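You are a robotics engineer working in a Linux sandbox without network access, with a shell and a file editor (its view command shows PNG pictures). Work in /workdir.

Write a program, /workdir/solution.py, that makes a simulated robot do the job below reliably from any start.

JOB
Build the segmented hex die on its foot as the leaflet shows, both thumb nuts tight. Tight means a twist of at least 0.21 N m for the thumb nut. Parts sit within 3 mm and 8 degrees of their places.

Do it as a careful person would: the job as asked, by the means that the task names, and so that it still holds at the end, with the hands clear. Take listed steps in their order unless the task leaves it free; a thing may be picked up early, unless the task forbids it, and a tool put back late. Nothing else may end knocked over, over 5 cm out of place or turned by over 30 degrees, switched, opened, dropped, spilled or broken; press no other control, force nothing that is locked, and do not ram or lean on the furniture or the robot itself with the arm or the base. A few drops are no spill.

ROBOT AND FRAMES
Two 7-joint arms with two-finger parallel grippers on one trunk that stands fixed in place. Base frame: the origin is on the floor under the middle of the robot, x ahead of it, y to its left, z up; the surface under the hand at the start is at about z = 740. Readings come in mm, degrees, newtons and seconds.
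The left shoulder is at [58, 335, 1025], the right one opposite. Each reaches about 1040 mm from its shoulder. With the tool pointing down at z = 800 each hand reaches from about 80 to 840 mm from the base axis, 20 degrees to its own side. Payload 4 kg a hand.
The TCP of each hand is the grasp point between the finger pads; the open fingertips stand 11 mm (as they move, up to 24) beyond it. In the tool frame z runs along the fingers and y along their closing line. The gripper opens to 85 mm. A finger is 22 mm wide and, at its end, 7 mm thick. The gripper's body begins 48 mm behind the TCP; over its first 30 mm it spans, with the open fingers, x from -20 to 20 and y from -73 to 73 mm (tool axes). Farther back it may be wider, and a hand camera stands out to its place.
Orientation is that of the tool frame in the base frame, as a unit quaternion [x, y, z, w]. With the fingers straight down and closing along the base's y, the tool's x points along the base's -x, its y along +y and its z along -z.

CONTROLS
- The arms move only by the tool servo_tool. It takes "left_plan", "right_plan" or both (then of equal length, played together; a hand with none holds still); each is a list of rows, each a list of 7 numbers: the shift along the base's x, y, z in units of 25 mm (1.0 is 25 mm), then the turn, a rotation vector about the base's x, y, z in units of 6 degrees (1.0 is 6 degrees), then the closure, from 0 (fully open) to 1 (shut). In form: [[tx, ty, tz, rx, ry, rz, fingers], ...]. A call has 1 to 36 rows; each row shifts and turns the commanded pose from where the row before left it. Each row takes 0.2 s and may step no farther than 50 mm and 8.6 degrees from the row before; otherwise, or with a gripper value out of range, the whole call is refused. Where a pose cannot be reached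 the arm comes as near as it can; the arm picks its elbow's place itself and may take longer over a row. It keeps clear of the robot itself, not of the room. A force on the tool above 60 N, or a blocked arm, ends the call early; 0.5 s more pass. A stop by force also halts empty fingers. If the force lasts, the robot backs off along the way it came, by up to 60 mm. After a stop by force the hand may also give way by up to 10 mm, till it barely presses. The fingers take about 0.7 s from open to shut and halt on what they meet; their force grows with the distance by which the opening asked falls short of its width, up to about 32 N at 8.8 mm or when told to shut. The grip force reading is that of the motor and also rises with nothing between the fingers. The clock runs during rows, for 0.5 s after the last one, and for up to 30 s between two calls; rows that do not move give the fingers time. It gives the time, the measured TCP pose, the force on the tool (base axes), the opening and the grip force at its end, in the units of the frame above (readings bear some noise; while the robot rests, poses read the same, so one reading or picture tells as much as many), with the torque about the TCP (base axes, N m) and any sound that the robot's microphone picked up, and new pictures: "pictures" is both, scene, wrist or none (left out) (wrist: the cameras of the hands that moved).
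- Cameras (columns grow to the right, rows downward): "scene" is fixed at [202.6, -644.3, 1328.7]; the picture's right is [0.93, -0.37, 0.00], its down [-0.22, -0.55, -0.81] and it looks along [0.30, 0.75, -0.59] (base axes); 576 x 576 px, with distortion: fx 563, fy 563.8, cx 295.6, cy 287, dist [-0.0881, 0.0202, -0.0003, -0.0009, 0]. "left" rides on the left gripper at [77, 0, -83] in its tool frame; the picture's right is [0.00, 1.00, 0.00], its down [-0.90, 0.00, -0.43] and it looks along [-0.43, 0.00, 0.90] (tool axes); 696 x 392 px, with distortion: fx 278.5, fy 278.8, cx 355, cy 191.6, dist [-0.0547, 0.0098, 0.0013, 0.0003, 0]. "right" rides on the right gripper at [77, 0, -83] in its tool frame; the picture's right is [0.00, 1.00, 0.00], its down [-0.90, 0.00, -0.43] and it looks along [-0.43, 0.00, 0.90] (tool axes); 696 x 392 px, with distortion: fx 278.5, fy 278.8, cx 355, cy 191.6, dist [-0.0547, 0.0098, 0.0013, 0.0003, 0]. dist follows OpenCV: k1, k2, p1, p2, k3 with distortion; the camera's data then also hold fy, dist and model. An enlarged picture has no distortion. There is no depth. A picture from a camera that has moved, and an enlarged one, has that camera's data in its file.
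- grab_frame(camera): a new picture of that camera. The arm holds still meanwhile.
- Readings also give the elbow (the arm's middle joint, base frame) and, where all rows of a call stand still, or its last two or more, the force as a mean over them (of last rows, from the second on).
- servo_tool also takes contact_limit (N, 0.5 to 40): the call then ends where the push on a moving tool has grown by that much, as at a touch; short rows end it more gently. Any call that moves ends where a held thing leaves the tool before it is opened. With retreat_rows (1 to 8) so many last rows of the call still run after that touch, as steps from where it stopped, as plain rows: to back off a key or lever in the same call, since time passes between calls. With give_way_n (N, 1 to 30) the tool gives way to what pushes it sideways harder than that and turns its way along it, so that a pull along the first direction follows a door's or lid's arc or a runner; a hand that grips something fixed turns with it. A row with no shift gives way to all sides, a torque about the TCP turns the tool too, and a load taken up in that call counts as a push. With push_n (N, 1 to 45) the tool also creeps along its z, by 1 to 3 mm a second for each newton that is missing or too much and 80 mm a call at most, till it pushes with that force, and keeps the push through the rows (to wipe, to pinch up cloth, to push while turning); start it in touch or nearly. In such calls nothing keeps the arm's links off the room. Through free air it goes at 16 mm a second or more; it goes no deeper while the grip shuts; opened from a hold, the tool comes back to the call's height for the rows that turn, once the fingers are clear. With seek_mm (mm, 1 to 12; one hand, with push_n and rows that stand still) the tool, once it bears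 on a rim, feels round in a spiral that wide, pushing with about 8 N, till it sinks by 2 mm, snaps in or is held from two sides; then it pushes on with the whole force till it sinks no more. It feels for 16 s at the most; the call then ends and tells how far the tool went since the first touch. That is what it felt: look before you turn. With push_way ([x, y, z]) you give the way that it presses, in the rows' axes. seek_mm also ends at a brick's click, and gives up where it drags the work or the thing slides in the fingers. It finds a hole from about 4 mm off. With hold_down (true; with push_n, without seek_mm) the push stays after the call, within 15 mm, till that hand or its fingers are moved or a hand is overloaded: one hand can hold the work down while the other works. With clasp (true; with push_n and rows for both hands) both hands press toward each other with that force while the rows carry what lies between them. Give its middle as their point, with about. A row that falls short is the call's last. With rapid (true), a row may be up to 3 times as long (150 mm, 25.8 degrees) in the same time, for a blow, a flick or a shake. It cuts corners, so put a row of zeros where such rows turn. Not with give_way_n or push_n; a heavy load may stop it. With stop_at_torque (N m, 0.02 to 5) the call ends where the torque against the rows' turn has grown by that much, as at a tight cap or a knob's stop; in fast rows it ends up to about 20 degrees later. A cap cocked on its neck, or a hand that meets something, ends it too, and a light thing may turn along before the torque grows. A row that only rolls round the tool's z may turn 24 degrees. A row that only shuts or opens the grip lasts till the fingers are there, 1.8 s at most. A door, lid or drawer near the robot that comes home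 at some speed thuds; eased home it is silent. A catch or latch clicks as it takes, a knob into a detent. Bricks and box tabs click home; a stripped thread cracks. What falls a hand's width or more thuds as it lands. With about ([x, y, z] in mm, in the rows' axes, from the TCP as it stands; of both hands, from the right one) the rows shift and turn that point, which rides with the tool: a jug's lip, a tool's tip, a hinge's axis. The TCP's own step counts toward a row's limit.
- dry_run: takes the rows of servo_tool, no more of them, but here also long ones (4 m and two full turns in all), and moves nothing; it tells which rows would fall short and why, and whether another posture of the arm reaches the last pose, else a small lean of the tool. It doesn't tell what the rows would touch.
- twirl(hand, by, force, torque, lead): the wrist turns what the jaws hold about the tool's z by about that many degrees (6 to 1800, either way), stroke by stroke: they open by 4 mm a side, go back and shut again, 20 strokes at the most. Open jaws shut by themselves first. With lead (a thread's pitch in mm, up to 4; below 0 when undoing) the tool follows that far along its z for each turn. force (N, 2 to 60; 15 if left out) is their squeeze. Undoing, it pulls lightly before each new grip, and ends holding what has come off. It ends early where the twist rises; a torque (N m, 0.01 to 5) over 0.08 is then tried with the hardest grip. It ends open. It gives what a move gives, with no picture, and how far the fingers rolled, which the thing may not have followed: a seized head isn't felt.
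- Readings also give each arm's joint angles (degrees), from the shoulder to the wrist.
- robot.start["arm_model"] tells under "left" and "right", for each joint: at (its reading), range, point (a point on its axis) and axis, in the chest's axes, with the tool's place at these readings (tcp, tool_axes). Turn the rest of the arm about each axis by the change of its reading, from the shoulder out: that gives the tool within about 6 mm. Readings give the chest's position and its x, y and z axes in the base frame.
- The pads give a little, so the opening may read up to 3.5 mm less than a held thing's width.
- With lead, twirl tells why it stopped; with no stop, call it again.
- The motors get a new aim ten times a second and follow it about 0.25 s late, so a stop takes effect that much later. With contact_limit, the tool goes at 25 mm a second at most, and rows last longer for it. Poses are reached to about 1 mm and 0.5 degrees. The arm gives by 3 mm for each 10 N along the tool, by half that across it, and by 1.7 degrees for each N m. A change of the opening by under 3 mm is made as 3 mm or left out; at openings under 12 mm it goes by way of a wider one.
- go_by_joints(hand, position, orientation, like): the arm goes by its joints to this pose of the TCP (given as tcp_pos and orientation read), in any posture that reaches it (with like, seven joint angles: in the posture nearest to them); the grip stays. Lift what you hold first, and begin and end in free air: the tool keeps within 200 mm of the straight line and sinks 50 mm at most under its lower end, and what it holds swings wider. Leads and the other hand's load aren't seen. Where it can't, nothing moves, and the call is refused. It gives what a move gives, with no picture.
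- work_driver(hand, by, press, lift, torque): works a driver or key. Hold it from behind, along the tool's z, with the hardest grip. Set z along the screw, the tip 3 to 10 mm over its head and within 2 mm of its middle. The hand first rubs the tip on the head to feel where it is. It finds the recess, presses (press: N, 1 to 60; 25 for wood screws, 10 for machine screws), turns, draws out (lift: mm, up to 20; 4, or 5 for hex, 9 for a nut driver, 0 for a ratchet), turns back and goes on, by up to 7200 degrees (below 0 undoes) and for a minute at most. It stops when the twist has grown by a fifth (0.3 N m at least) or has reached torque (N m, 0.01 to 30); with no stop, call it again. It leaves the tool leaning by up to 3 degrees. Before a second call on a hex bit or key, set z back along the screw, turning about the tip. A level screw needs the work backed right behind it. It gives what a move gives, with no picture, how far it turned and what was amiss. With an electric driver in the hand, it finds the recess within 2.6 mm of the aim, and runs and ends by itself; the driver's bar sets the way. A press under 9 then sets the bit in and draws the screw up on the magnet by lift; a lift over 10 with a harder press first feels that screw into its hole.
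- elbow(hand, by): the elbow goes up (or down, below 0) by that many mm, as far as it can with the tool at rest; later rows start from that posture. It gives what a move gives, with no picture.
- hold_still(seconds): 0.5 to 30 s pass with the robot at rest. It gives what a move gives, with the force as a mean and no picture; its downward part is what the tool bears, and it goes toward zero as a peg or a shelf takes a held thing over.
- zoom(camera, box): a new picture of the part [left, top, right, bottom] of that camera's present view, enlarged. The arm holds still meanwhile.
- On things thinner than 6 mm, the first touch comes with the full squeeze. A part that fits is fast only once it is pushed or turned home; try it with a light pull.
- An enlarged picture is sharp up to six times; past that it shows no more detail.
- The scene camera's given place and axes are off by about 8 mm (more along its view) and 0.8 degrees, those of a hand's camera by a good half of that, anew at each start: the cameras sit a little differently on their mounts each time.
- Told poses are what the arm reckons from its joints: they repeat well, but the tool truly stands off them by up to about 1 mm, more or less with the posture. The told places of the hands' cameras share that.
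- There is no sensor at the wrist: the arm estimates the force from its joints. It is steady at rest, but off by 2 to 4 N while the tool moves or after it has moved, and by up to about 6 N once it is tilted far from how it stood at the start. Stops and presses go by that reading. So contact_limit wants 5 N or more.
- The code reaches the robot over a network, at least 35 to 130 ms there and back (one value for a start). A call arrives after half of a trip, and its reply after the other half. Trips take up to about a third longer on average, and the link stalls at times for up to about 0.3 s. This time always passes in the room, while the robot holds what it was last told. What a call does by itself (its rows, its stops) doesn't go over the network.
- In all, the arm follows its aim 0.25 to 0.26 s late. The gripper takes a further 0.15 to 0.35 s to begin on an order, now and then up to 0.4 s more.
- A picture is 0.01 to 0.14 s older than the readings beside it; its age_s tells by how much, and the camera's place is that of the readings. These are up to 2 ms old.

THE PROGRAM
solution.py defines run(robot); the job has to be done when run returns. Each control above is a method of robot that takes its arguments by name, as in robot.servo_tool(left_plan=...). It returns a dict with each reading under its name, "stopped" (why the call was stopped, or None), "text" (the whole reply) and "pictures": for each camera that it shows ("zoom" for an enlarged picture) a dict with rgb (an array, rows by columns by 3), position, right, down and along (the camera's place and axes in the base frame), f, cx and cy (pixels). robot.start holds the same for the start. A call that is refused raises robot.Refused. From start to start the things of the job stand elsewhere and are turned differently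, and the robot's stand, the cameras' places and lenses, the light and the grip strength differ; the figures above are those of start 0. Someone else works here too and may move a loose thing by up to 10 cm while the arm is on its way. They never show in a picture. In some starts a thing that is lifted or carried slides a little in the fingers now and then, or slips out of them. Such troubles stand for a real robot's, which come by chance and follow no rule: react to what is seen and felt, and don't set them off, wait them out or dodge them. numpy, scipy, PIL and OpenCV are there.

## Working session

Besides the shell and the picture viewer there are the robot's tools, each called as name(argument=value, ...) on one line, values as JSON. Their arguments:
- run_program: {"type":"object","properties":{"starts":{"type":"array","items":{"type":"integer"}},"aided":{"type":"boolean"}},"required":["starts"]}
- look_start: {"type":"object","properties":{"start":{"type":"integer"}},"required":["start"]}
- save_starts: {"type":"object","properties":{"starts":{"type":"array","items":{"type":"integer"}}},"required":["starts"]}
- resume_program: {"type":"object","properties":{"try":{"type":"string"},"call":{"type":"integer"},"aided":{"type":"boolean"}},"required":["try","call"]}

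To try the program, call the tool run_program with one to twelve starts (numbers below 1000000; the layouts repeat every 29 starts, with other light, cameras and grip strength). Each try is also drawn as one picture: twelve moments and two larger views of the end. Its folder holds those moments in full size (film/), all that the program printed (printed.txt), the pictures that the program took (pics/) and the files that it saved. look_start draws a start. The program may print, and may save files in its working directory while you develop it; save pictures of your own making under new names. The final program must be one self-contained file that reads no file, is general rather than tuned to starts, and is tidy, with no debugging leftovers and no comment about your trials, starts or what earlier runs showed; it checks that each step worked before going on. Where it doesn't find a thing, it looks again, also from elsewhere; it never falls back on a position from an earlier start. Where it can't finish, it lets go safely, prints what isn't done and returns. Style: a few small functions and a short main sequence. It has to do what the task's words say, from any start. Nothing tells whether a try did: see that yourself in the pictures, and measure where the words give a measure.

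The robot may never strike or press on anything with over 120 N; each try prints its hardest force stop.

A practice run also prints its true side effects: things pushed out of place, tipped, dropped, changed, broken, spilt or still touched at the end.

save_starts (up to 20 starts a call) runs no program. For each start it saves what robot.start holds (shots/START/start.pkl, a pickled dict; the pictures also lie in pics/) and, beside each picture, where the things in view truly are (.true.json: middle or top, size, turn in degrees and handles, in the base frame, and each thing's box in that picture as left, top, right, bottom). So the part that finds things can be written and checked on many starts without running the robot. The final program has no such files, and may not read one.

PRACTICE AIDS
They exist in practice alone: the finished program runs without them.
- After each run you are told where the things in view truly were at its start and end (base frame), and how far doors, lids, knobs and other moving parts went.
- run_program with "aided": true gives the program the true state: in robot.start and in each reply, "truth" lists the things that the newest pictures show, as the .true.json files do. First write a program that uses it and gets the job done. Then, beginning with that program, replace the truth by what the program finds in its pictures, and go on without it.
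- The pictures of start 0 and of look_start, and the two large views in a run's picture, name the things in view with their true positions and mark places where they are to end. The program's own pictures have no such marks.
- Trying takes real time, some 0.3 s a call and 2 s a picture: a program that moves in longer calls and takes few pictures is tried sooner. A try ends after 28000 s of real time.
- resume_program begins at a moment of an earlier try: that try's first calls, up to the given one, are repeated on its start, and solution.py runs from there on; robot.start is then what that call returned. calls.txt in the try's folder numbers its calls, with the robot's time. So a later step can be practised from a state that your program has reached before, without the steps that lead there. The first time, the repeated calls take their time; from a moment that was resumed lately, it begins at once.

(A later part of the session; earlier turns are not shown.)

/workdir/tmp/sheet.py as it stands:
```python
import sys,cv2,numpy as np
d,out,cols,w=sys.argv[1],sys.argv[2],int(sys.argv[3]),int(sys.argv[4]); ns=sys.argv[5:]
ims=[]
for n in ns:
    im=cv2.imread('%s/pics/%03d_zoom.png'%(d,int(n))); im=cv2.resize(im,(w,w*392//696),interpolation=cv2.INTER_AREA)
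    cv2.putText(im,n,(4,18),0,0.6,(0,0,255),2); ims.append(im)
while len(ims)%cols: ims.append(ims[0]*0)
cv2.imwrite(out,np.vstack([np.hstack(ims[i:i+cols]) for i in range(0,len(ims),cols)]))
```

View /workdir/tmp/s20.png

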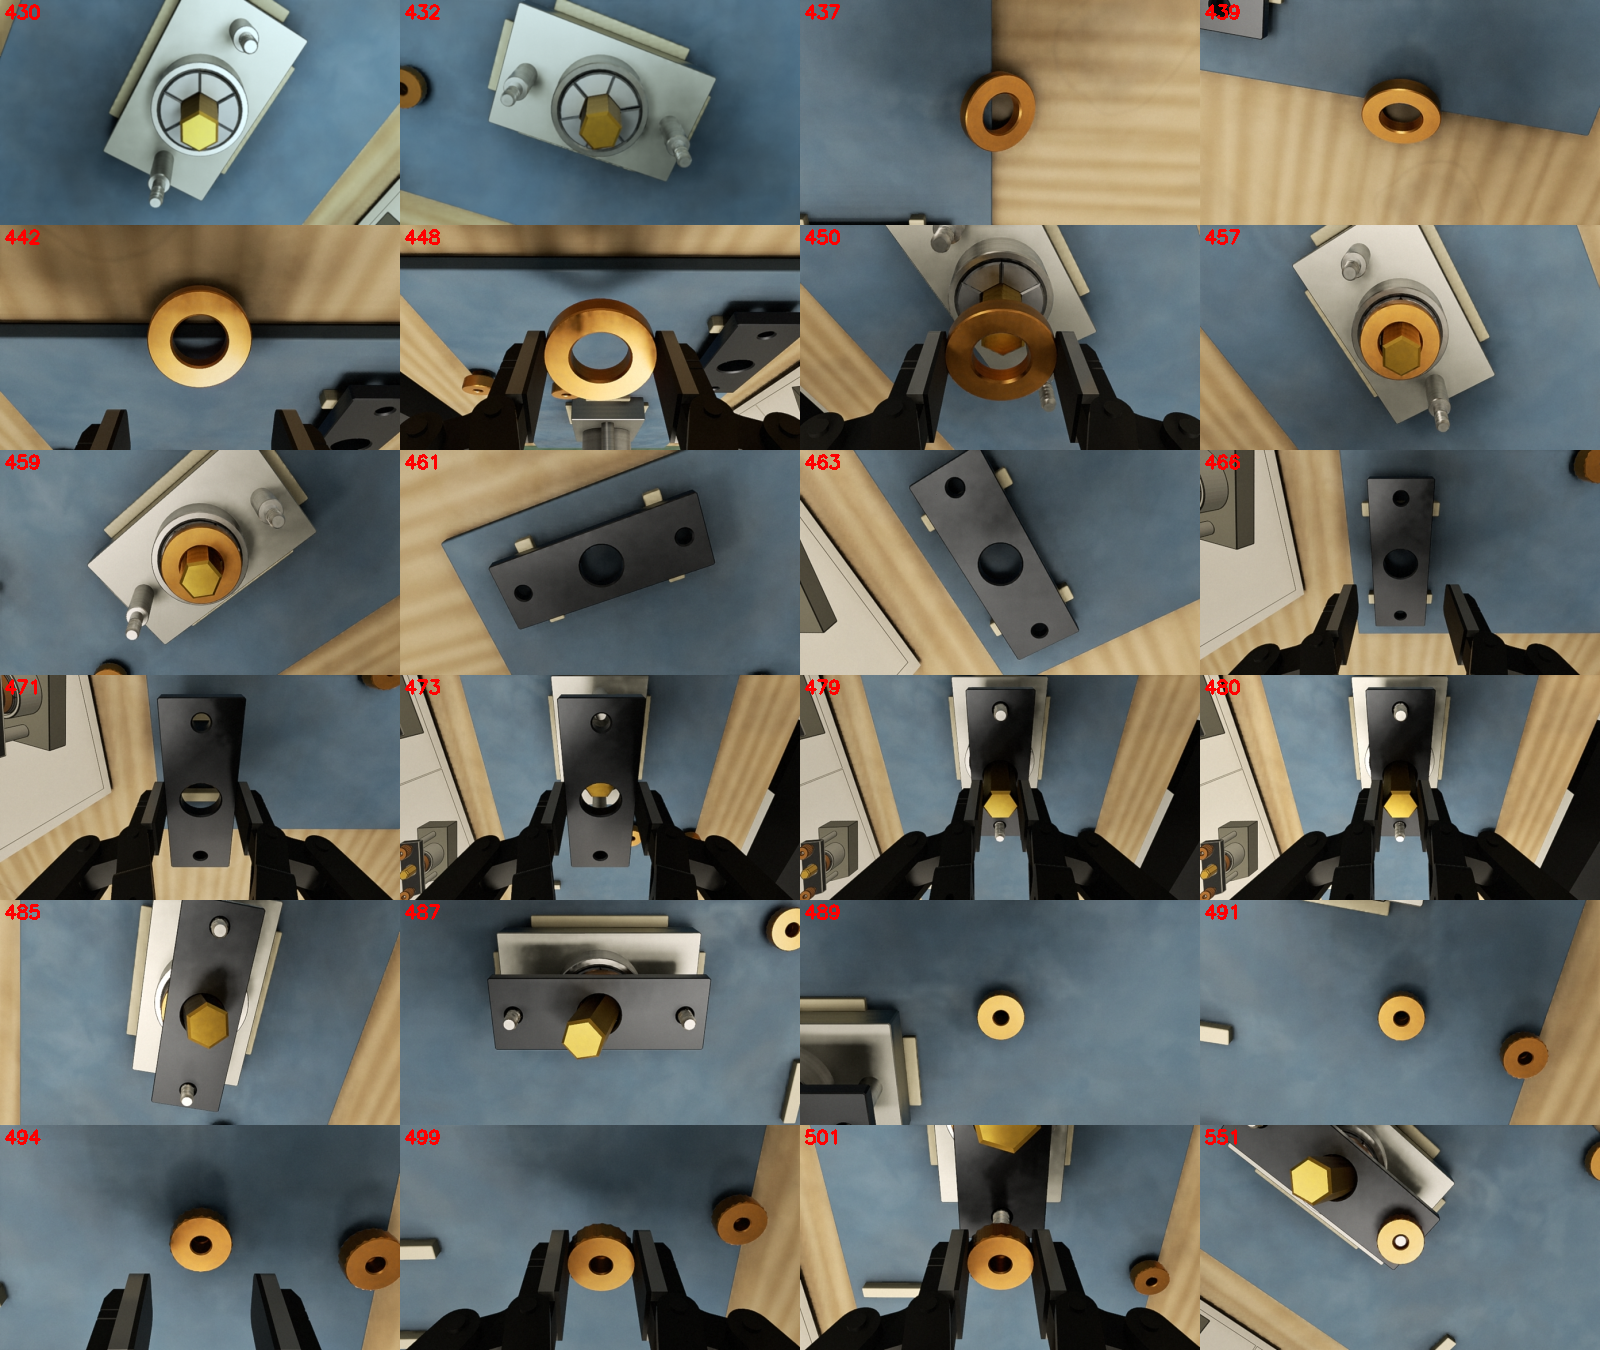

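View /workdir/tmp/s26.png

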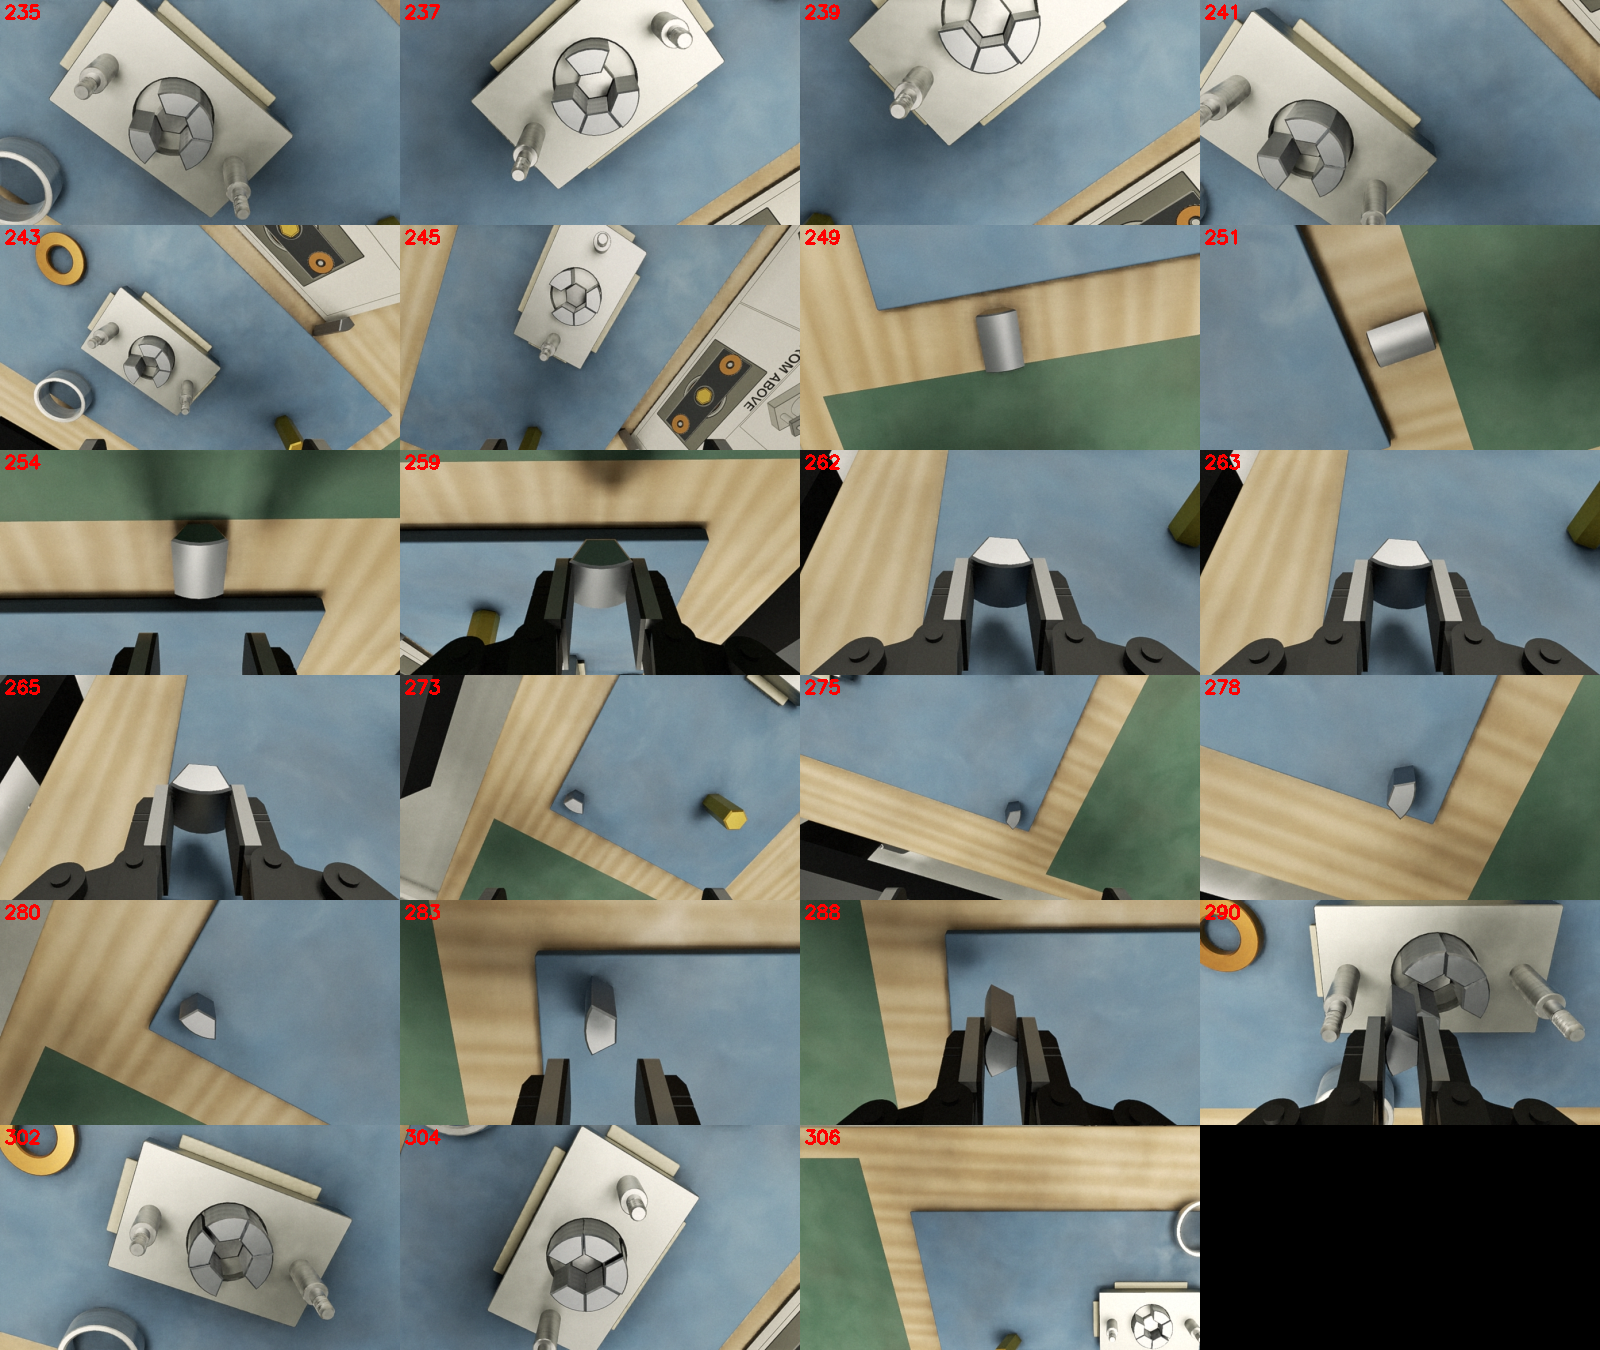

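```bash
cd /workdir
python build.py; cat build.py; cat tmp/lib.py; cat tmp/t23.py
```

```text
1870 lines
"""build.py [final] | [RUN CALL] [+extra.py]: concatenates the sources into solution.py"""
import sys,glob,pickle,base64,re
args=sys.argv[1:]; src=''.join(open(f).read() for f in sorted(glob.glob('/workdir/src/*.py')))
extra=''.join(open(a[1:]).read() for a in args if a[0]=='+'); args=[a for a in args if a[0]!='+']
if args==['final']:
    src=src.replace('restored(hands) or explore(hands)  #D','explore(hands)')
    src=''.join(l for l in src.splitlines(True) if not l.rstrip().endswith('#D'))
else:
    src+='\n'+open('/workdir/tmp/dbg.py').read()+extra
    if args:
        st=[e for e in pickle.load(open(f'/workdir/runs/{args[0]}/log.pkl','rb')) if e['tag']=='state' and e['call']==int(args[1])][0]
        src+='STATE=%r\n'%base64.b64encode(pickle.dumps(st))
open('/workdir/solution.py','w').write(src); compile(src,'solution.py','exec'); print(len(src.splitlines()),'lines')
import pickle, glob, time, sys, json
import os
for _f in sorted(glob.glob('/workdir/src/*.py')): exec(compile(open(_f).read(),_f,'exec'))
np.set_printoptions(precision=2,suppress=True,linewidth=200)
def load(run): return pickle.load(open(f'/workdir/runs/{run}/log.pkl','rb'))
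def mkview(e,mount=None): return View(e['pic'],e['tool'],e['mount'] if mount is None else mount,e['gap'])
def mont(ims,name,cols=2):
    h,w=max(i.shape[0] for i in ims),max(i.shape[1] for i in ims); rows=(len(ims)+cols-1)//cols; o=np.zeros((rows*h,cols*w,3),np.uint8)
    for k,i in enumerate(ims): o[k//cols*h:k//cols*h+i.shape[0],k%cols*w:k%cols*w+i.shape[1]]=i
    cv2.imwrite(name,o[...,::-1])
def draw(v,items,sc=1,im=None,col=(255,0,0)):
    im=cv2.resize(v.rgb,None,fx=sc,fy=sc,interpolation=cv2.INTER_CUBIC) if im is None else im
    for S,T in items:
        idx=v.shown(S,T)
        for u,w in v.project(moved(T,S.points[idx])): cv2.circle(im,(int(round((u+.5)*sc*4-2)),int(round((w+.5)*sc*4-2))),2,col,-1,cv2.LINE_AA,2)
    return im
def crop(v,im,p,mm,size=230):
    sc=im.shape[1]/v.rgb.shape[1]; u=(v.project(np.array(p,float))+.5)*sc-.5; k=size/(mm*v.scale(p)*sc)
    return cv2.warpAffine(im,np.array([[k,0,size/2-k*u[0]],[0,k,size/2-k*u[1]]]),(size,size),flags=cv2.INTER_CUBIC)
NAMES={'carbide segment':P_SEGMENT,'stress ring':P_RING,'hexagon setting bar':P_BAR,'face washer':P_WASHER,'clamp plate':P_PLATE,'thumb nut':P_NUT}
def tilt(T): return angle_between(T[:3,2],Z)
def match(th,truth):
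    c=[t for t in truth if NAMES.get(t['name']) is th.part]; t=min(c,key=lambda t:np.linalg.norm(th.centre-t['centre'])); return t,np.linalg.norm(th.centre-t['centre'])
def views_of(run):
    out={}
    for e in load(run):
        if e['tag']=='view': out[e['call']]=e
    return out
def getview(run,e):
    rgb=cv2.imread(f"/workdir/runs/{run}/pics/{PICNO(run,e['call']):03d}_zoom.png")[...,::-1].copy()
    return View(dict(rgb=rgb,f=e['f'],cx=e['c'][0],cy=e['c'][1]),e['tool'],e['mount'],e['gap'])
def PICNO(run,call): return call
def state(run,call=None):
    st=[e for e in load(run) if e['tag']=='state' and (call is None or e['call']<=call)][-1]; b=Bench(st['foot'])
    if st['leaflet'] is not None: b.stand_leaflet(st['leaflet'])
    b.loose=[Thing(PARTS[k],*r) for k,*r in st['loose']]; b.built={s:Thing(PARTS[k],*r) for s,(k,*r) in st['built'].items()}
    return b
def note(*a,**k): pass
def all_views(run,only=None):
    V=[e for e in load(run) if e['tag']=='view']; P=sorted(glob.glob(f'/workdir/runs/{run}/pics/*zoom.png'),key=lambda p:int(os.path.basename(p).split('_')[0])); out={}
    for e,p in zip(V,P):
        if only is None or only(e['call']):
            out[e['call']]=View(dict(rgb=cv2.imread(p)[...,::-1].copy(),f=e['f'],cx=e['c'][0],cy=e['c'][1]),e['tool'],e['mount'],e['gap']); out[e['call']].e=e
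    return out
class Rb: pass
def hands_of(st):
    rb=Rb(); rb.start=pickle.load(open(f'/workdir/shots/{st}/start.pkl','rb')); H=[Hand(rb,'right'),Hand(rb,'left')]; H[0].other,H[1].other=H[::-1]; return H
def showplan(B,H,t,step=None):
    t0=time.process_time(); part=t.part; F=B.foot
    place=B.place(step if step is not None else [k for k,(q,p) in enumerate(PLACES) if q is part][0]); h=H[int(t.centre[1]>0)]; m=plan_move(B,[h,h.other],t,place)
    if m is None: return print('   NO PLAN',part.name,t.centre,t.pose[2,:3],'%.1fs'%(time.process_time()-t0))
    tool=m.T@m.G; s='   %s %s down%s %s cost %.1f tilt %.0f cz %.2f w %.1f'%(part.name,t.centre-F[:3,3],-t.pose[2,:3],m.hand.side,m.cost,tilt_of(tool),tool[2,1],m.width)
    if m.downs:
        la=plan_landing(B,widened(B.obstacles(t),2),m.hand,part,m.G,m.downs[0],m.joints)
        s+=' -> down %s land %s axis %s tip %s'%(m.downs[0],la[:3,3]-F[:3,3],la[:3,2],moved(m.G,[0,0,tip_reach(m.width)]))
        h=m.hand; h.aim=h.pose=shifted(tool,45*way_out(tool)); h.joints=h.posture(h.aim)[0]; h.gap=m.width; h.load=Thing(part,inverse(m.G))
        out=[]; h.line=lambda T,step,via: out.extend(via+[T]); glide(h,shifted(la,22*Z),B.obstacles(t))
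        s+=' path %d zmax %.0f'%(len(out),max(moved(T@h.load.pose,part.skin)[:,2].min() for T in out)-F[2,3]+24); h.load=None
    print(s,'%.1fs'%(time.process_time()-t0)); return m
exec(open('/workdir/tmp/t18.py').read().split("def job(")[0])
def make(seed):
    rng=np.random.default_rng(seed)
    F=pose([rng.choice([405,405,455,505,555]),rng.choice([-140,-90,-40,10,60]),776],turn(Z,-90)); B=Bench(F); B.stand_leaflet(LEAF(F,rng))
    part=[P_SEGMENT,P_SEGMENT,P_SEGMENT,P_SEGMENT,P_RING,P_BAR,P_WASHER,P_NUT,P_NUT][rng.integers(9)]; k=rng.integers(len(STANCES[part]))
    while True:
        p=F[:3,3]+[rng.uniform(-205,220),rng.uniform(-380,380),0]
        T=pose(p,turn(Z,rng.uniform(0,360)))@landing_pose(part,STANCES[part][k]); T[2,3]-=F[2,3]
        sk=moved(T,part.skin); h=height_at(B.fixed,sk)
        near=height_at(B.fixed,np.array([sk+[a,b,0] for a in(-8,8) for b in (-8,8)]).reshape(-1,3))
        if np.ptp(h)<1 and h.max()<755 and (near.max()>h.max()+3 or p[0]<F[0,3]-185 and rng.random()<.3): T[2,3]+=h.max(); break
    return B,Thing(part,T,100,1),k
def job(seed):
    B,t,k=make(seed); part=t.part; step=[s for s,(q,p) in enumerate(PLACES) if q is part][0]
    out='%d foot%s %s k%d %s'%(seed,B.foot[:2,3],part.name,k,np.round(t.centre)); n=0; res='LOOP'
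    for h in H: h.joints=h.posture(upright_tool([430,230*h.sign,1060],20*h.sign))[0]; h.pose=h.aim=h.chain(h.joints)[0]
    for n in range(12):
        B.loose=[t]; h=H[int(t.centre[1]>0)]
        class V: pass
        def view(point,span,h=h): v=V(); v.eye=moved(h.pose,h.mount[:3,3]); return v
        h.view=view; h.jaws=lambda g:None
        def trav(hand,goal,heights):
            hand.pose=hand.aim=goal; hand.joints=hand.posture(goal)[0]
            if hand.joints is None: raise Trouble('approach')
        globals()['travel']=trav
        nv=len(close_views(h,B,t.centre))
        if nv<2: out+=' VIEWS%d'%nv
        m=plan_move(B,[h,h.other],t,B.place(step))
        if m is None:
            h.feel=lambda *a:None; h.move=lambda *a:None
            try: shove(B,h,t)
            except Trouble as e:
                if 'pushed' not in str(e): res='NOSHOVE '+str(e); break
            d=way_to_room(B,B.obstacles(but=t),t); t=Thing(part,shifted(t.pose,d),100,1); out+=' push(%.0f)-> %s'%(tilt_of(h.pose),np.round(t.centre[:2]))
            if t.centre[0]-B.foot[0,3]<-200: out+=' EDGE'
            continue
        if not m.downs: res='ok'; break
        la=plan_landing(B,widened(B.obstacles(t),2),m.hand,part,m.G,m.downs[0],m.joints)
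        t=Thing(part,la@inverse(m.G),100,1); out+=' -> %s(%.0f)'%(np.round(t.centre[:2]),tilt(t.pose))
    return res,n,out
if __name__=='__main__':
    a,b=map(int,sys.argv[1:3])
    with mp.Pool(os.cpu_count()) as P: R=P.map(job,range(a,b) if len(sys.argv)<4 else [int(x) for x in sys.argv[3].split(",")],1)
    import collections; print(collections.Counter((r[0],r[1]) for r in R)); print(sum('push' in r[2] for r in R),'pushed')
    for r in R:
        if r[0]!='ok' or r[1]>3 or 'VIEWS' in r[2] or 'EDGE' in r[2] or 'push(' in r[2].replace('push(0)',''): print(*r)
```

run_program(starts=[20,26], aided=false)

```text
start 20: the program ran to its end; ended at 1991 s after 875 calls; force stops 0; side effects: none; picture: runs/030_start20/film.png
truly, at the start (base frame, mm): carbide segment middle [291.0, -87.0, 747.0], turned -94.0 degrees; carbide segment middle [514.0, -364.0, 770.0], turned -135.0 degrees; carbide segment middle [564.0, -350.0, 770.0], turned -146.0 degrees; carbide segment middle [458.0, -419.0, 770.0], turned 116.0 degrees; carbide segment middle [537.0, -86.0, 770.0], turned -126.0 degrees; carbide segment middle [316.0, -132.0, 758.0], turned 145.0 degrees; stress ring middle [332.0, 158.0, 760.0], turned 103.0 degrees; hexagon setting bar middle [359.0, -60.0, 782.0], turned 86.0 degrees; face washer middle [442.0, 154.0, 755.0], turned 32.0 degrees; clamp plate middle [543.0, 60.0, 764.0], turned -90.0 degrees; thumb nut middle [414.0, -13.0, 760.0], turned 28.0 degrees; thumb nut middle [336.0, -1.0, 760.0], turned 15.0 degrees; hex die leaflet middle [727.0, -107.0, 873.0], turned -91.0 degrees; die foot middle [455.0, -140.0, 794.0], turned -90.0 degrees; hex die board middle [455.0, -140.0, 750.0], turned -90.0 degrees
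truly, at the end (base frame, mm): carbide segment middle [471.0, -131.0, 786.0], turned 29.0 degrees; carbide segment middle [455.0, -157.0, 786.0], turned -91.0 degrees; carbide segment middle [470.0, -148.0, 786.0], turned -31.0 degrees; carbide segment middle [440.0, -131.0, 786.0], turned 149.0 degrees; carbide segment middle [456.0, -122.0, 786.0], turned 88.0 degrees; stress ring middle [455.0, -140.0, 789.0], turned 69.0 degrees; hexagon setting bar middle [455.0, -140.0, 806.0], turned 90.0 degrees; face washer middle [455.0, -140.0, 808.0], turned 6.0 degrees; clamp plate middle [455.0, -140.0, 818.0], turned -91.0 degrees; thumb nut middle [456.0, -90.0, 830.0], turned 0.0 degrees; thumb nut middle [455.0, -190.0, 830.0], turned -49.0 degrees; cloth middle [576.0, -820.0, 761.0], its own corners [[486.0, -905.0, 750.0], [486.0, -799.0, 747.0], [654.0, -815.0, 741.0], [588.0, -923.0, 746.0]], 23% lying open
Trying again: the segment has left the fingers.
Trying again: the segment had to be pushed.
Trying again: the segment had to be pushed.
Trying again: the segment does not go into its place.
Trying again: the fingers shut to 0 mm on the segment.
Trying again: the segment is no longer where it was.
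Trying again: the segment is no longer where it was.
Trying again: the fingers shut to 0 mm on the segment.
Trying again: the segment had to be pushed.
Trying again: the segment has turned in the fingers.
Trying again: the thumb nut has left the fingers.
Trying again: the thumb nut is no longer where it was.
The die is built and both thumb nuts are tight.
end real 2643 cpu 294 calls 875 mem 312

start 26: the program ran to its end; ended at 1242 s after 593 calls; force stops 0; side effects: none; picture: runs/030_start26/film.png
truly, at the start (base frame, mm): carbide segment middle [381.0, -175.0, 770.0], turned -135.0 degrees; carbide segment middle [327.0, -108.0, 770.0], turned -115.0 degrees; carbide segment middle [391.0, -410.0, 747.0], turned 180.0 degrees; carbide segment middle [561.0, -190.0, 770.0], turned -170.0 degrees; carbide segment middle [545.0, -109.0, 770.0], turned 138.0 degrees; carbide segment middle [438.0, -202.0, 770.0], turned -50.0 degrees; stress ring middle [344.0, -37.0, 765.0], turned -54.0 degrees; hexagon setting bar middle [486.0, -276.0, 782.0], turned 63.0 degrees; face washer middle [474.0, 38.0, 756.0], turned -175.0 degrees; clamp plate middle [543.0, 110.0, 764.0], turned -90.0 degrees; thumb nut middle [429.0, 216.0, 754.0], turned 180.0 degrees; thumb nut middle [380.0, 140.0, 760.0], turned 21.0 degrees; die foot middle [455.0, -90.0, 794.0], turned -90.0 degrees; hex die board middle [455.0, -90.0, 750.0], turned -90.0 degrees; hex die leaflet middle [704.0, -12.0, 873.0], turned -91.0 degrees
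truly, at the end (base frame, mm): carbide segment middle [470.0, -98.0, 786.0], turned -31.0 degrees; carbide segment middle [470.0, -81.0, 786.0], turned 29.0 degrees; carbide segment middle [440.0, -98.0, 786.0], turned -149.0 degrees; carbide segment middle [455.0, -107.0, 786.0], turned -90.0 degrees; carbide segment middle [440.0, -81.0, 786.0], turned 149.0 degrees; carbide segment middle [456.0, -72.0, 786.0], turned 89.0 degrees; stress ring middle [455.0, -90.0, 789.0], turned -68.0 degrees; hexagon setting bar middle [455.0, -90.0, 806.0], turned 89.0 degrees; face washer middle [455.0, -90.0, 808.0], turned -175.0 degrees; clamp plate middle [455.0, -90.0, 818.0], turned -91.0 degrees; thumb nut middle [455.0, -140.0, 830.0], turned -158.0 degrees; thumb nut middle [456.0, -40.0, 830.0], turned -9.0 degrees; cloth middle [576.0, -770.0, 761.0], its own corners [[486.0, -855.0, 750.0], [486.0, -749.0, 747.0], [654.0, -764.0, 741.0], [588.0, -873.0, 746.0]], 23% lying open
Trying again: the hex bar has left the fingers.
The die is built and both thumb nuts are tight.
end real 1955 cpu 81 calls 593 mem 313
```

```bash
cd /workdir && cp tmp/solution_final_a.py solution.py; nproc; cat runs/029_start26/pics/243_zoom.json; echo; grep -n "" runs/030_start20/notes.txt | sed -n 1,400p | awk 'NR>20' | cut -c1-210 | head -150
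```

```text
2
{"position": [559.9, -71.0, 1048.8], "right": [0.6402, -0.7682, -0.0045], "down": [-0.6925, -0.5797, 0.4294], "along": [-0.3324, -0.2718, -0.9031], "f": 452.1, "cx": 341.1, "cy": 285.5, "age_s": 0.035}
21:[103] TROUBLE the segment had to be pushed
22:[103] == step 0 recover clock 294.70 real 501 cpu 66
23:[109] foot seen (1122.67 0.59)
24:[109] SITS NOT 0 segment 0.15 [-0.34  1.27 -1.67] 6.94
25:[109] SITS NOT 1 segment 0.09 [-0.74  1.08 -0.12] 2.26
26:[109] SITS NOT 2 segment 0.15 [ 2.77  1.51 -2.08] 5.78
27:[109] SITS NOT 3 segment 0.10 [ 0.22  0.45 -6.19] 6.16
28:[109] SITS NOT 4 segment 0.13 [-0.52  1.18 -1.99] 5.55
29:[109] SITS NOT 5 segment 0.14 [-2.74 -0.02 -3.51] 5.69
30:[113] around [ 455.74 -140.22  760.48] ((nut 0.66 [415 -13 759] 0) (ent 0.70 [ 468 -136  782] 90) (ent 0.63 [538 -87 769] 0) (bar 0.68 [361 -60 781] 0) (ent 0.57 [ 316 -131  757] 0) (nut 0.42 [ 618 -135  749
31:[113] == step 0 advance clock 313.90 real 555 cpu 85
32:[117] close segment 0.73 [ 467.54 -136.07  780.65] [-0.89  0.46  0.  ] None
33:[122] shoved segment [ 467.54 -136.07  780.65] [-28.59 -10.41   0.  ] 0.00 [-27.55 -10.82  -0.45]
34:[122] TROUBLE the segment had to be pushed
35:[122] == step 0 recover clock 352.00 real 611 cpu 87
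36:[128] foot seen (1025.87 0.56)
37:[128] SITS NOT 0 segment 0.14 [-3.32 -0.26 -4.52] 7.58
38:[128] SITS NOT 1 segment 0.20 [ 0.07  3.46 -0.4 ] 5.82
39:[128] SITS NOT 2 segment 0.15 [ 0.56  1.48 -1.11] 3.23
40:[128] SITS NOT 3 segment 0.07 [-1.4   0.65  2.32] 5.94
41:[128] SITS NOT 4 segment 0.11 [-0.36  1.77 -0.31] 5.29
42:[128] SITS NOT 5 segment 0.09 [ 1.28 -1.46 -0.13] 2.40
43:[132] around [ 455.74 -140.22  760.48] ((bar 0.63 [360 -60 781] 0) (nut 0.69 [415 -13 759] 0) (ent 0.59 [538 -86 769] 0) (ent 0.43 [ 442 -145  783] 90) (ent 0.57 [ 316 -131  757] 0) (nut 0.42 [ 618 -135  749
44:[132] == step 0 advance clock 371.20 real 664 cpu 104
45:[136] gone segment [ 442.33 -145.19  782.63]
46:[140] around [ 442.33 -145.19  760.48] ((bar 0.71 [360 -60 781] 0) (nut 0.74 [414 -13 759] 0) (ent 0.57 [ 444 -144  784] 90) (ent 0.56 [ 316 -132  757] 0) (ent 0.51 [536 -87 769] 6) (ent 0.67 [292 -86 746] 9
47:[144] close segment 0.72 [ 514.29 -364.69  769.48] [ 0.  0. -1.] (right 0.30 () False)
48:[147] last look (79.85 0.71) [-0.19  0.03  0.07]
49:[150] gripped 13.70 13.60 [ 0.16  0.12 -0.57] 0.00 33.90
50:[152] load 0.75 [ 0.03 -0.25 -0.15] [-0.19 -0.55 -0.51] (92.48 77.32 65.00 78.40)
51:[154] load 0.71 [-0.12 -0.03  0.02] [ 0.14 -0.17  0.25] (84.06 52.98 70.18 71.66)
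52:[154] foot [-0.45  0.01 -0.  ] 0.06 (478.73 0.56)
53:[156] lowered segment [ 0.93 -2.64 20.73] tips 37.53
54:[158] load 0.68 [-0.    0.    0.02] [-0.01  0.02 -0.02] (79.23 2.97 3.08 65.99)
55:[158] foot [-0.16 -0.14  0.07] 0.07 (490.20 0.57)
56:[160] lowered segment [ 0.96 -4.79 20.15] tips 37.03
57:[162] load 0.67 [-0.04  0.    0.07] [-0.03  0.09 -0.1 ] (77.27 -1.34 -1.57 -2.12)
58:[162] foot [-0.36 -0.08  0.09] 0.06 (492.80 0.57)
59:[164] lowered segment [ 0.93 -8.77 17.26] tips 34.23
60:[165] TROUBLE the segment does not go into its place
61:[165] == step 0 recover clock 456.70 real 789 cpu 124
62:[166] load 0.70 [-0.27  0.03  0.89] [-0.15 -2.75  0.07] (84.87 -2.24 -2.79 2.74)
63:[168] load 0.73 [ 0.23  0.03 -0.24] [-0.03  0.13 -0.27] (89.11 72.75 75.73 49.98)
64:[169] landed [ 0.44 -0.09  0.19] [ 473.64 -260.23  769.48] 3.37 [-0. -0. -1.]
65:[176] foot seen (1039.62 0.56)
66:[176] SITS NOT 0 segment 0.13 [-1.31  0.83 -4.33] 9.37
67:[176] SITS NOT 1 segment 0.19 [ 2.14  2.53 -0.57] 6.88
68:[176] SITS NOT 2 segment 0.07 [-1.37 -1.17 -1.98] 2.42
69:[176] SITS NOT 3 segment 0.16 [-0.28  1.57  1.33] 10.26
70:[176] SITS NOT 4 segment 0.18 [-2.59 -0.87 -2.71] 5.87
71:[176] SITS NOT 5 segment 0.07 [-0.9  -0.68 -1.05] 2.34
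72:[180] around [ 455.74 -140.22  760.48] ((nut 0.70 [415 -13 759] 0) (bar 0.69 [360 -60 781] 0) (ent 0.64 [ 475 -259  769] 0) (ent 0.59 [ 442 -144  782] 86) (ent 0.54 [537 -88 769] 5) (ent 0.56 [ 316 -132  757
73:[180] == step 0 advance clock 482.20 real 844 cpu 143
74:[184] close segment 0.64 [ 443.85 -143.08  782.2 ] [-0.91 -0.41 -0.08] (right 21.26 ([-0. -0. -1.] [-0.91 -0.41 -0.08]) True)
75:[188] last look (69.91 0.66) [-1.79  0.36 -0.36]
76:[192] gripped 0.00 23.70 [-0.08  0.25 -1.19] 28.24 25.30
77:[192] TROUBLE the fingers shut to 0 mm on the segment
78:[192] == step 0 recover clock 521.20 real 884 cpu 146
79:[200] foot seen (1143.50 0.59)
80:[200] SITS NOT 0 segment 0.18 [0.89 0.27 7.21] 6.04
81:[200] SITS NOT 1 segment 0.17 [-2.64  1.82  0.85] 9.11
82:[200] SITS NOT 2 segment 0.08 [-1.77 -0.75  3.31] 2.63
83:[200] SITS NOT 3 segment 0.14 [ 2.8  -0.15 -2.68] 5.55
84:[200] SITS NOT 4 segment 0.15 [ 3.26 -0.78 -1.78] 5.23
85:[200] SITS NOT 5 segment 0.08 [ 0.9  -1.31  0.6 ] 3.79
86:[204] around [ 455.74 -140.22  760.48] ((ent 0.67 [ 474 -260  769] 0) (nut 0.74 [415 -13 759] 0) (bar 0.71 [360 -60 781] 0) (ent 0.55 [538 -87 769] 0) (ent 0.50 [ 440 -149  785] 78) (ent 0.56 [ 316 -132  757
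87:[204] == step 0 advance clock 544.30 real 929 cpu 164
88:[208] close segment 0.49 [ 438.94 -148.95  785.26] [-0.52  0.83 -0.18] (right 12.95 ([-0. -0. -1.] [-0.52  0.83 -0.18]) False)
89:[211] last look (-14.96 0.17) [-0.1  -1.41 -0.06]
90:[211] TROUBLE the segment is no longer where it was
91:[211] == step 0 recover clock 583.20 real 961 cpu 167
92:[218] foot seen (1175.73 0.59)
93:[218] SITS NOT 0 segment 0.16 [-1.1   0.53  5.15] 6.27
94:[218] SITS NOT 1 segment 0.10 [-0.73  2.04  0.07] 7.50
95:[218] SITS NOT 2 segment 0.06 [-1.14 -0.52  0.53] 3.30
96:[218] SITS NOT 3 segment 0.12 [ 2.58  1.81 -0.81] 6.57
97:[218] SITS NOT 4 segment 0.16 [ 1.22  0.24 -0.47] 8.41
98:[218] SITS NOT 5 segment 0.08 [ 0.85 -1.91 -1.81] 5.30
99:[222] around [ 455.74 -140.22  760.48] ((ent 0.69 [ 474 -260  769] 0) (nut 0.72 [414 -13 759] 0) (bar 0.68 [360 -60 781] 0) (ent 0.60 [538 -87 769] 0) (ent 0.48 [ 441 -149  785] 81) (her 0.44 [451 -72 797] 9
100:[222] == step 0 advance clock 603.70 real 1000 cpu 186
101:[226] close segment 0.55 [ 441.76 -149.97  780.08] [-0.93 -0.33  0.18] (left 18.55 ([-0. -0. -1.] [-0.93  0.33 -0.18]) True)
102:[234] last look (16.01 0.34) [0.09 1.51 0.14]
103:[234] TROUBLE the segment is no longer where it was
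104:[234] == step 0 recover clock 652.60 real 1037 cpu 189
105:[241] foot seen (1215.29 0.59)
106:[241] SITS NOT 0 segment 0.15 [-1.97 -1.49  0.72] 10.46
107:[241] SITS NOT 1 segment 0.10 [ 0.57 -1.56  1.99] 1.00
108:[241] SITS NOT 2 segment 0.08 [-0.98 -0.7   0.43] 2.09
109:[241] SITS NOT 3 segment 0.05 [ 1.16 -0.42  2.81] 4.70
110:[241] SITS NOT 4 segment 0.06 [-1.8   0.39 -0.53] 3.50
111:[241] SITS NOT 5 segment 0.11 [ 1.69 -2.45 -2.2 ] 4.65
112:[245] around [ 455.74 -140.22  760.48] ((bar 0.72 [360 -61 783] 0) (nut 0.74 [415 -13 759] 0) (ent 0.69 [538 -87 769] 0) (ent 0.60 [ 442 -149  783] 99) (ent 0.58 [ 475 -260  769] 0) (ent 0.56 [ 316 -132  75
113:[245] == step 0 advance clock 672.00 real 1072 cpu 206
114:[253] close segment 0.61 [ 441.84 -149.25  782.55] [-0.86 -0.48  0.17] (left 21.72 ([-0. -0. -1.] [-0.86  0.48 -0.17]) True)
115:[261] last look (67.21 0.65) [-0.27 -0.39 -0.02]
116:[265] gripped 0.00 23.70 [-0.17  0.37 -4.74] 29.78 27.10
117:[265] TROUBLE the fingers shut to 0 mm on the segment
118:[265] == step 0 recover clock 735.60 real 1120 cpu 208
119:[271] foot seen (441.83 0.37)
120:[271] SITS NOT 0 segment 0.20 [-0.15 -1.39  9.81] 4.99
121:[271] SITS NOT 1 segment 0.15 [ 1.97 -3.69 -0.98] 9.60
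122:[271] SITS NOT 2 segment 0.07 [-1.07 -1.05 -0.52] 3.86
123:[271] SITS NOT 3 segment 0.11 [-1.39  0.6  -1.18] 7.61
124:[271] SITS NOT 4 segment 0.09 [-1.63  0.27  0.14] 5.06
125:[271] SITS NOT 5 segment 0.09 [ 1.01 -0.3  -0.47] 5.07
126:[275] around [ 455.74 -140.22  760.48] ((nut 0.75 [415 -13 759] 0) (bar 0.72 [360 -60 781] 0) (ent 0.66 [538 -87 769] 0) (ent 0.61 [ 444 -142  784] 90) (her 0.43 [ 458 -210  783] 90) (ent 0.57 [ 474 -259  7
127:[275] == step 0 advance clock 754.60 real 1156 cpu 225
128:[283] close segment 0.65 [ 443.73 -142.91  781.59] [-0.88 -0.47  0.  ] None
129:[288] shoved segment [ 443.73 -142.91  781.59] [30.42  0.    0.  ] 0.00 [30.32 -0.11 -5.22]
130:[288] TROUBLE the segment had to be pushed
131:[288] == step 0 recover clock 804.00 real 1199 cpu 227
132:[294] foot seen (602.97 0.44)
133:[294] SITS NOT 0 segment 0.15 [-2.12  1.33 -1.97] 9.46
134:[294] SITS NOT 1 segment 0.21 [ 0.37  3.92 -0.8 ] 5.23
135:[294] SITS NOT 2 segment 0.15 [ 1.49  1.38 -1.54] 5.99
136:[294] SITS NOT 3 segment 0.15 [-1.45  0.14  0.83] 8.15
137:[294] SITS NOT 4 segment 0.09 [-1.09  1.4  -0.64] 2.93
138:[294] SITS NOT 5 segment 0.14 [ 1.09 -1.03  0.64] 9.23
139:[298] around [ 455.74 -140.22  760.48] ((bar 0.64 [360 -60 781] 0) (ent 0.62 [ 474 -259  769] 0) (ent 0.63 [ 461 -144  782] 90) (nut 0.68 [415 -12 759] 0) (ent 0.61 [538 -86 769] 0) (ent 0.56 [ 316 -132  75
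140:[298] == step 0 advance clock 822.70 real 1234 cpu 244
141:[302] close segment 0.73 [ 460.4  -143.45  782.34] [-1.   -0.01  0.  ] (right 12.65 ([-0. -0. -1.] [-1.   -0.01  0.  ]) False)
142:[305] last look (70.97 0.76) [-0.64  0.18 -0.12]
143:[308] gripped 23.60 23.70 [ 0.32  0.27 -0.72] 25.00 34.00
144:[310] load 0.65 [ 0.26 -0.22  0.27] [-0.4  -0.18  0.16] (69.33 58.76 45.87 58.46)
145:[312] load 0.79 [ 0.63  0.03 -0.06] [-1.86  0.72  1.62] (95.93 77.66 78.14 76.02)
146:[313] landed [-0.27  0.43 -0.25] [ 545.68 -220.29  769.48] 65.18 [-0. -0. -1.]
147:[315] == step 0 advance clock 872.60 real 1281 cpu 247
148:[322] close segment 0.62 [ 546.26 -219.37  769.48] [-0. -0. -1.] (right 0.28 () False)
149:[325] last look (79.06 0.70) [-0.09  0.08  0.04]
150:[328] gripped 13.70 13.60 [ 0.23 -0.07 -0.77] 0.00 34.60
151:[330] load 0.75 [-0.13 -0.19  0.33] [ 0.02 -0.08  0.44] (86.86 75.64 75.43 75.38)
152:[332] load 0.69 [ 1.53 -0.06  1.86] [ 0.09  0.08 -0.45] (77.80 63.82 63.52 28.15)
153:[332] foot [ 0.54  0.18 -0.02] 0.05 (641.46 0.66)
154:[334] load 0.69 [-0.18 -0.01  0.24] [ 0.05 -0.05  0.24] (77.59 30.33 47.05 43.60)
155:[334] foot [ 0.33  0.32 -0.01] 0.10 (660.75 0.67)
156:[338] lowered segment [-0.02  0.01 -0.33] tips 18.83
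157:[346] foot seen (913.01 0.51)
158:[346] sits 0 segment 0.67 [0.9  0.16 0.08] 0.59
159:[346] SITS NOT 1 segment 0.13 [ 3.42 -0.35 -2.52] 7.52
160:[346] SITS NOT 2 segment 0.08 [-1.09 -0.6   2.63] 4.13
161:[346] SITS NOT 3 segment 0.15 [ 0.13 -0.85  0.28] 4.63
162:[346] SITS NOT 4 segment 0.08 [ 1.21 -1.3   0.51] 4.24
163:[346] SITS NOT 5 segment 0.14 [ 1.15 -4.23 -2.71] 6.63
164:[346] == step 1 advance clock 920.20 real 1338 cpu 248
165:[350] close segment 0.58 [ 474.67 -259.8   769.48] [ 0.  0. -1.] (right 0.56 () False)
166:[353] last look (99.59 0.82) [-0.3  -0.19  0.07]
167:[356] gripped 13.70 13.60 [-0.2  -0.36 -0.47] 0.00 35.30
168:[358] load 0.81 [ 0.02 -0.14  0.05] [-0.37 -0.24  0.43] (98.37 83.00 82.12 83.80)
169:[360] load 0.72 [-0.07  0.04  0.21] [ 0.12 -0.15 -0.45] (80.36 -5.13 67.31 4.46)
170:[360] foot [-0.16  0.25  0.  ] 0.05 (471.38 0.70)
```

```bash
cd /workdir && python tmp/sheet.py runs/029_start26 tmp/s26.png 4 400 $(ls runs/029_start26/pics | grep zoom.png | sed 's/_zoom.png//' | awk '$1>=200 && $1<=245' | tail -16)
```

```text
(no output)
```

View /workdir/tmp/s26.png

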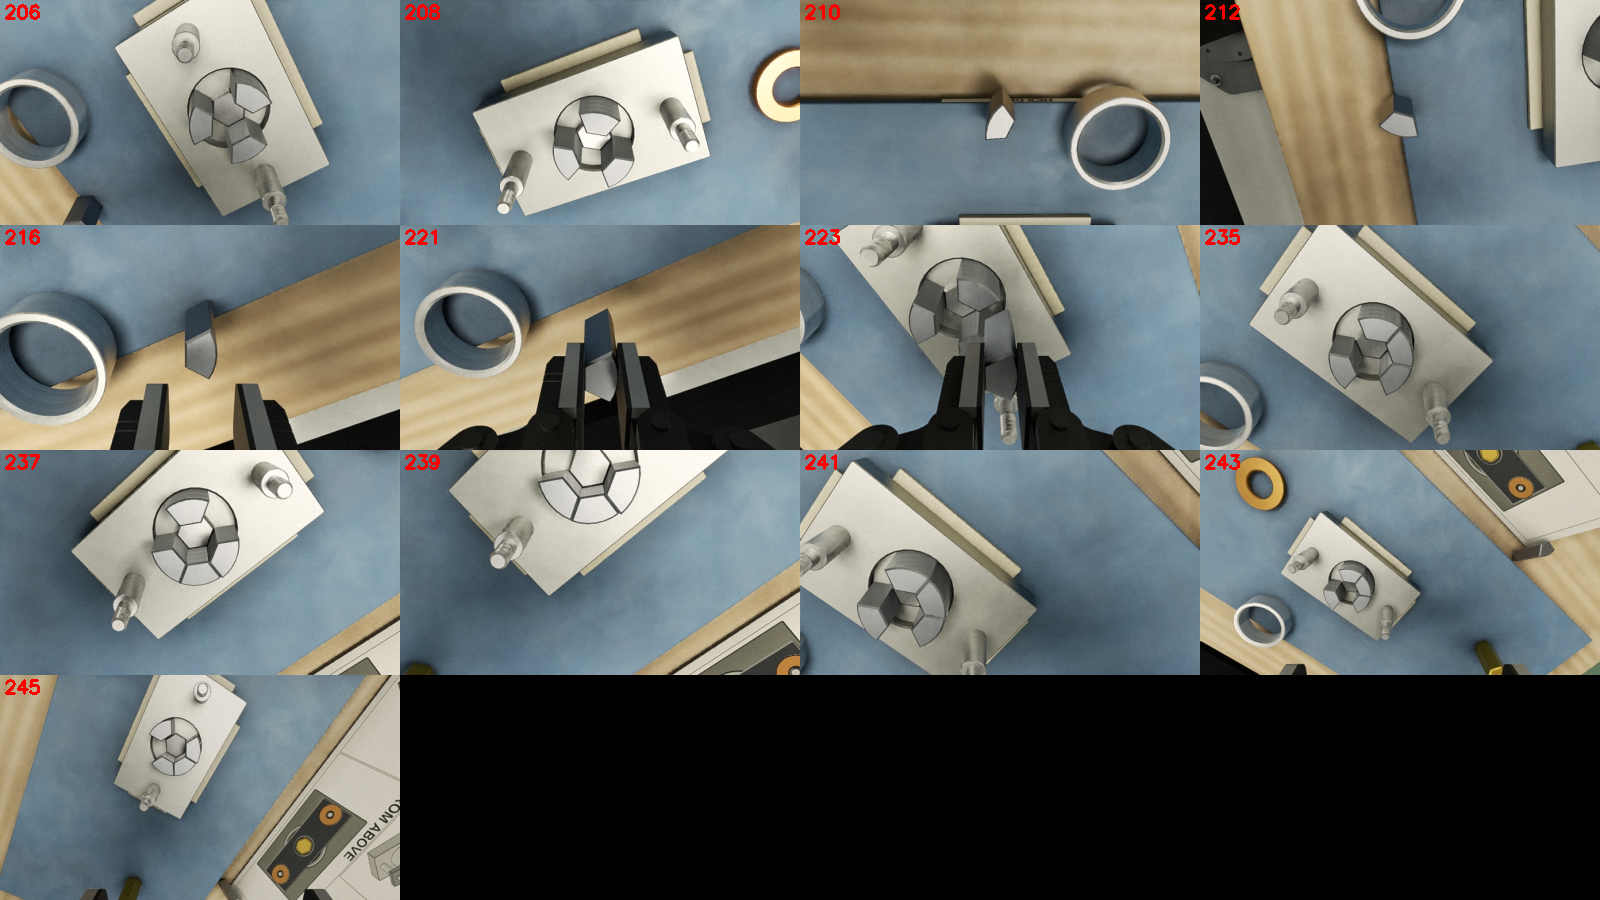

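```bash
cd /workdir && python tmp/sheet.py runs/029_start26 tmp/s26.png 4 400 $(ls runs/029_start26/pics | grep zoom.png | sed 's/_zoom.png//' | awk '$1>=85 && $1<=204' | head -24); sed -n 75,135p runs/029_start26/calls.txt | tr '\n' ';'
```

```text
75 213.3 s go_by_joints;76 213.4 s zoom;77 219.2 s go_by_joints;78 219.3 s zoom;79 221.7 s go_by_joints;80 223.3 s servo_tool;81 223.3 s zoom;82 224.2 s servo_tool;83 226.3 s servo_tool;84 227.7 s servo_tool;85 229.4 s servo_tool;86 231.5 s hold_still;87 233.1 s servo_tool;88 234.4 s go_by_joints;89 236.0 s servo_tool;90 236.1 s zoom;91 241.9 s go_by_joints;92 242.0 s zoom;93 244.1 s go_by_joints;94 244.2 s zoom;95 249.0 s go_by_joints;96 249.1 s zoom;97 267.1 s go_by_joints;98 267.2 s zoom;99 272.7 s go_by_joints;100 272.8 s zoom;101 292.8 s go_by_joints;102 292.9 s zoom;103 298.8 s go_by_joints;104 298.9 s zoom;105 303.5 s go_by_joints;106 305.1 s servo_tool;107 305.2 s zoom;108 306.0 s servo_tool;109 308.2 s servo_tool;110 309.4 s servo_tool;111 311.2 s servo_tool;112 311.2 s zoom;113 314.1 s servo_tool;114 314.1 s zoom;115 315.1 s servo_tool;116 317.3 s servo_tool;117 318.5 s servo_tool;118 321.1 s servo_tool;119 322.2 s servo_tool;120 324.1 s servo_tool;121 325.2 s servo_tool;122 326.3 s go_by_joints;123 327.7 s servo_tool;124 327.8 s zoom;125 333.6 s go_by_joints;126 333.6 s zoom;127 335.6 s go_by_joints;128 335.7 s zoom;129 341.5 s go_by_joints;130 341.6 s zoom;131 345.4 s go_by_joints;132 347.0 s servo_tool;133 347.1 s zoom;134 347.9 s servo_tool;135 350.2 s servo_tool;
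```

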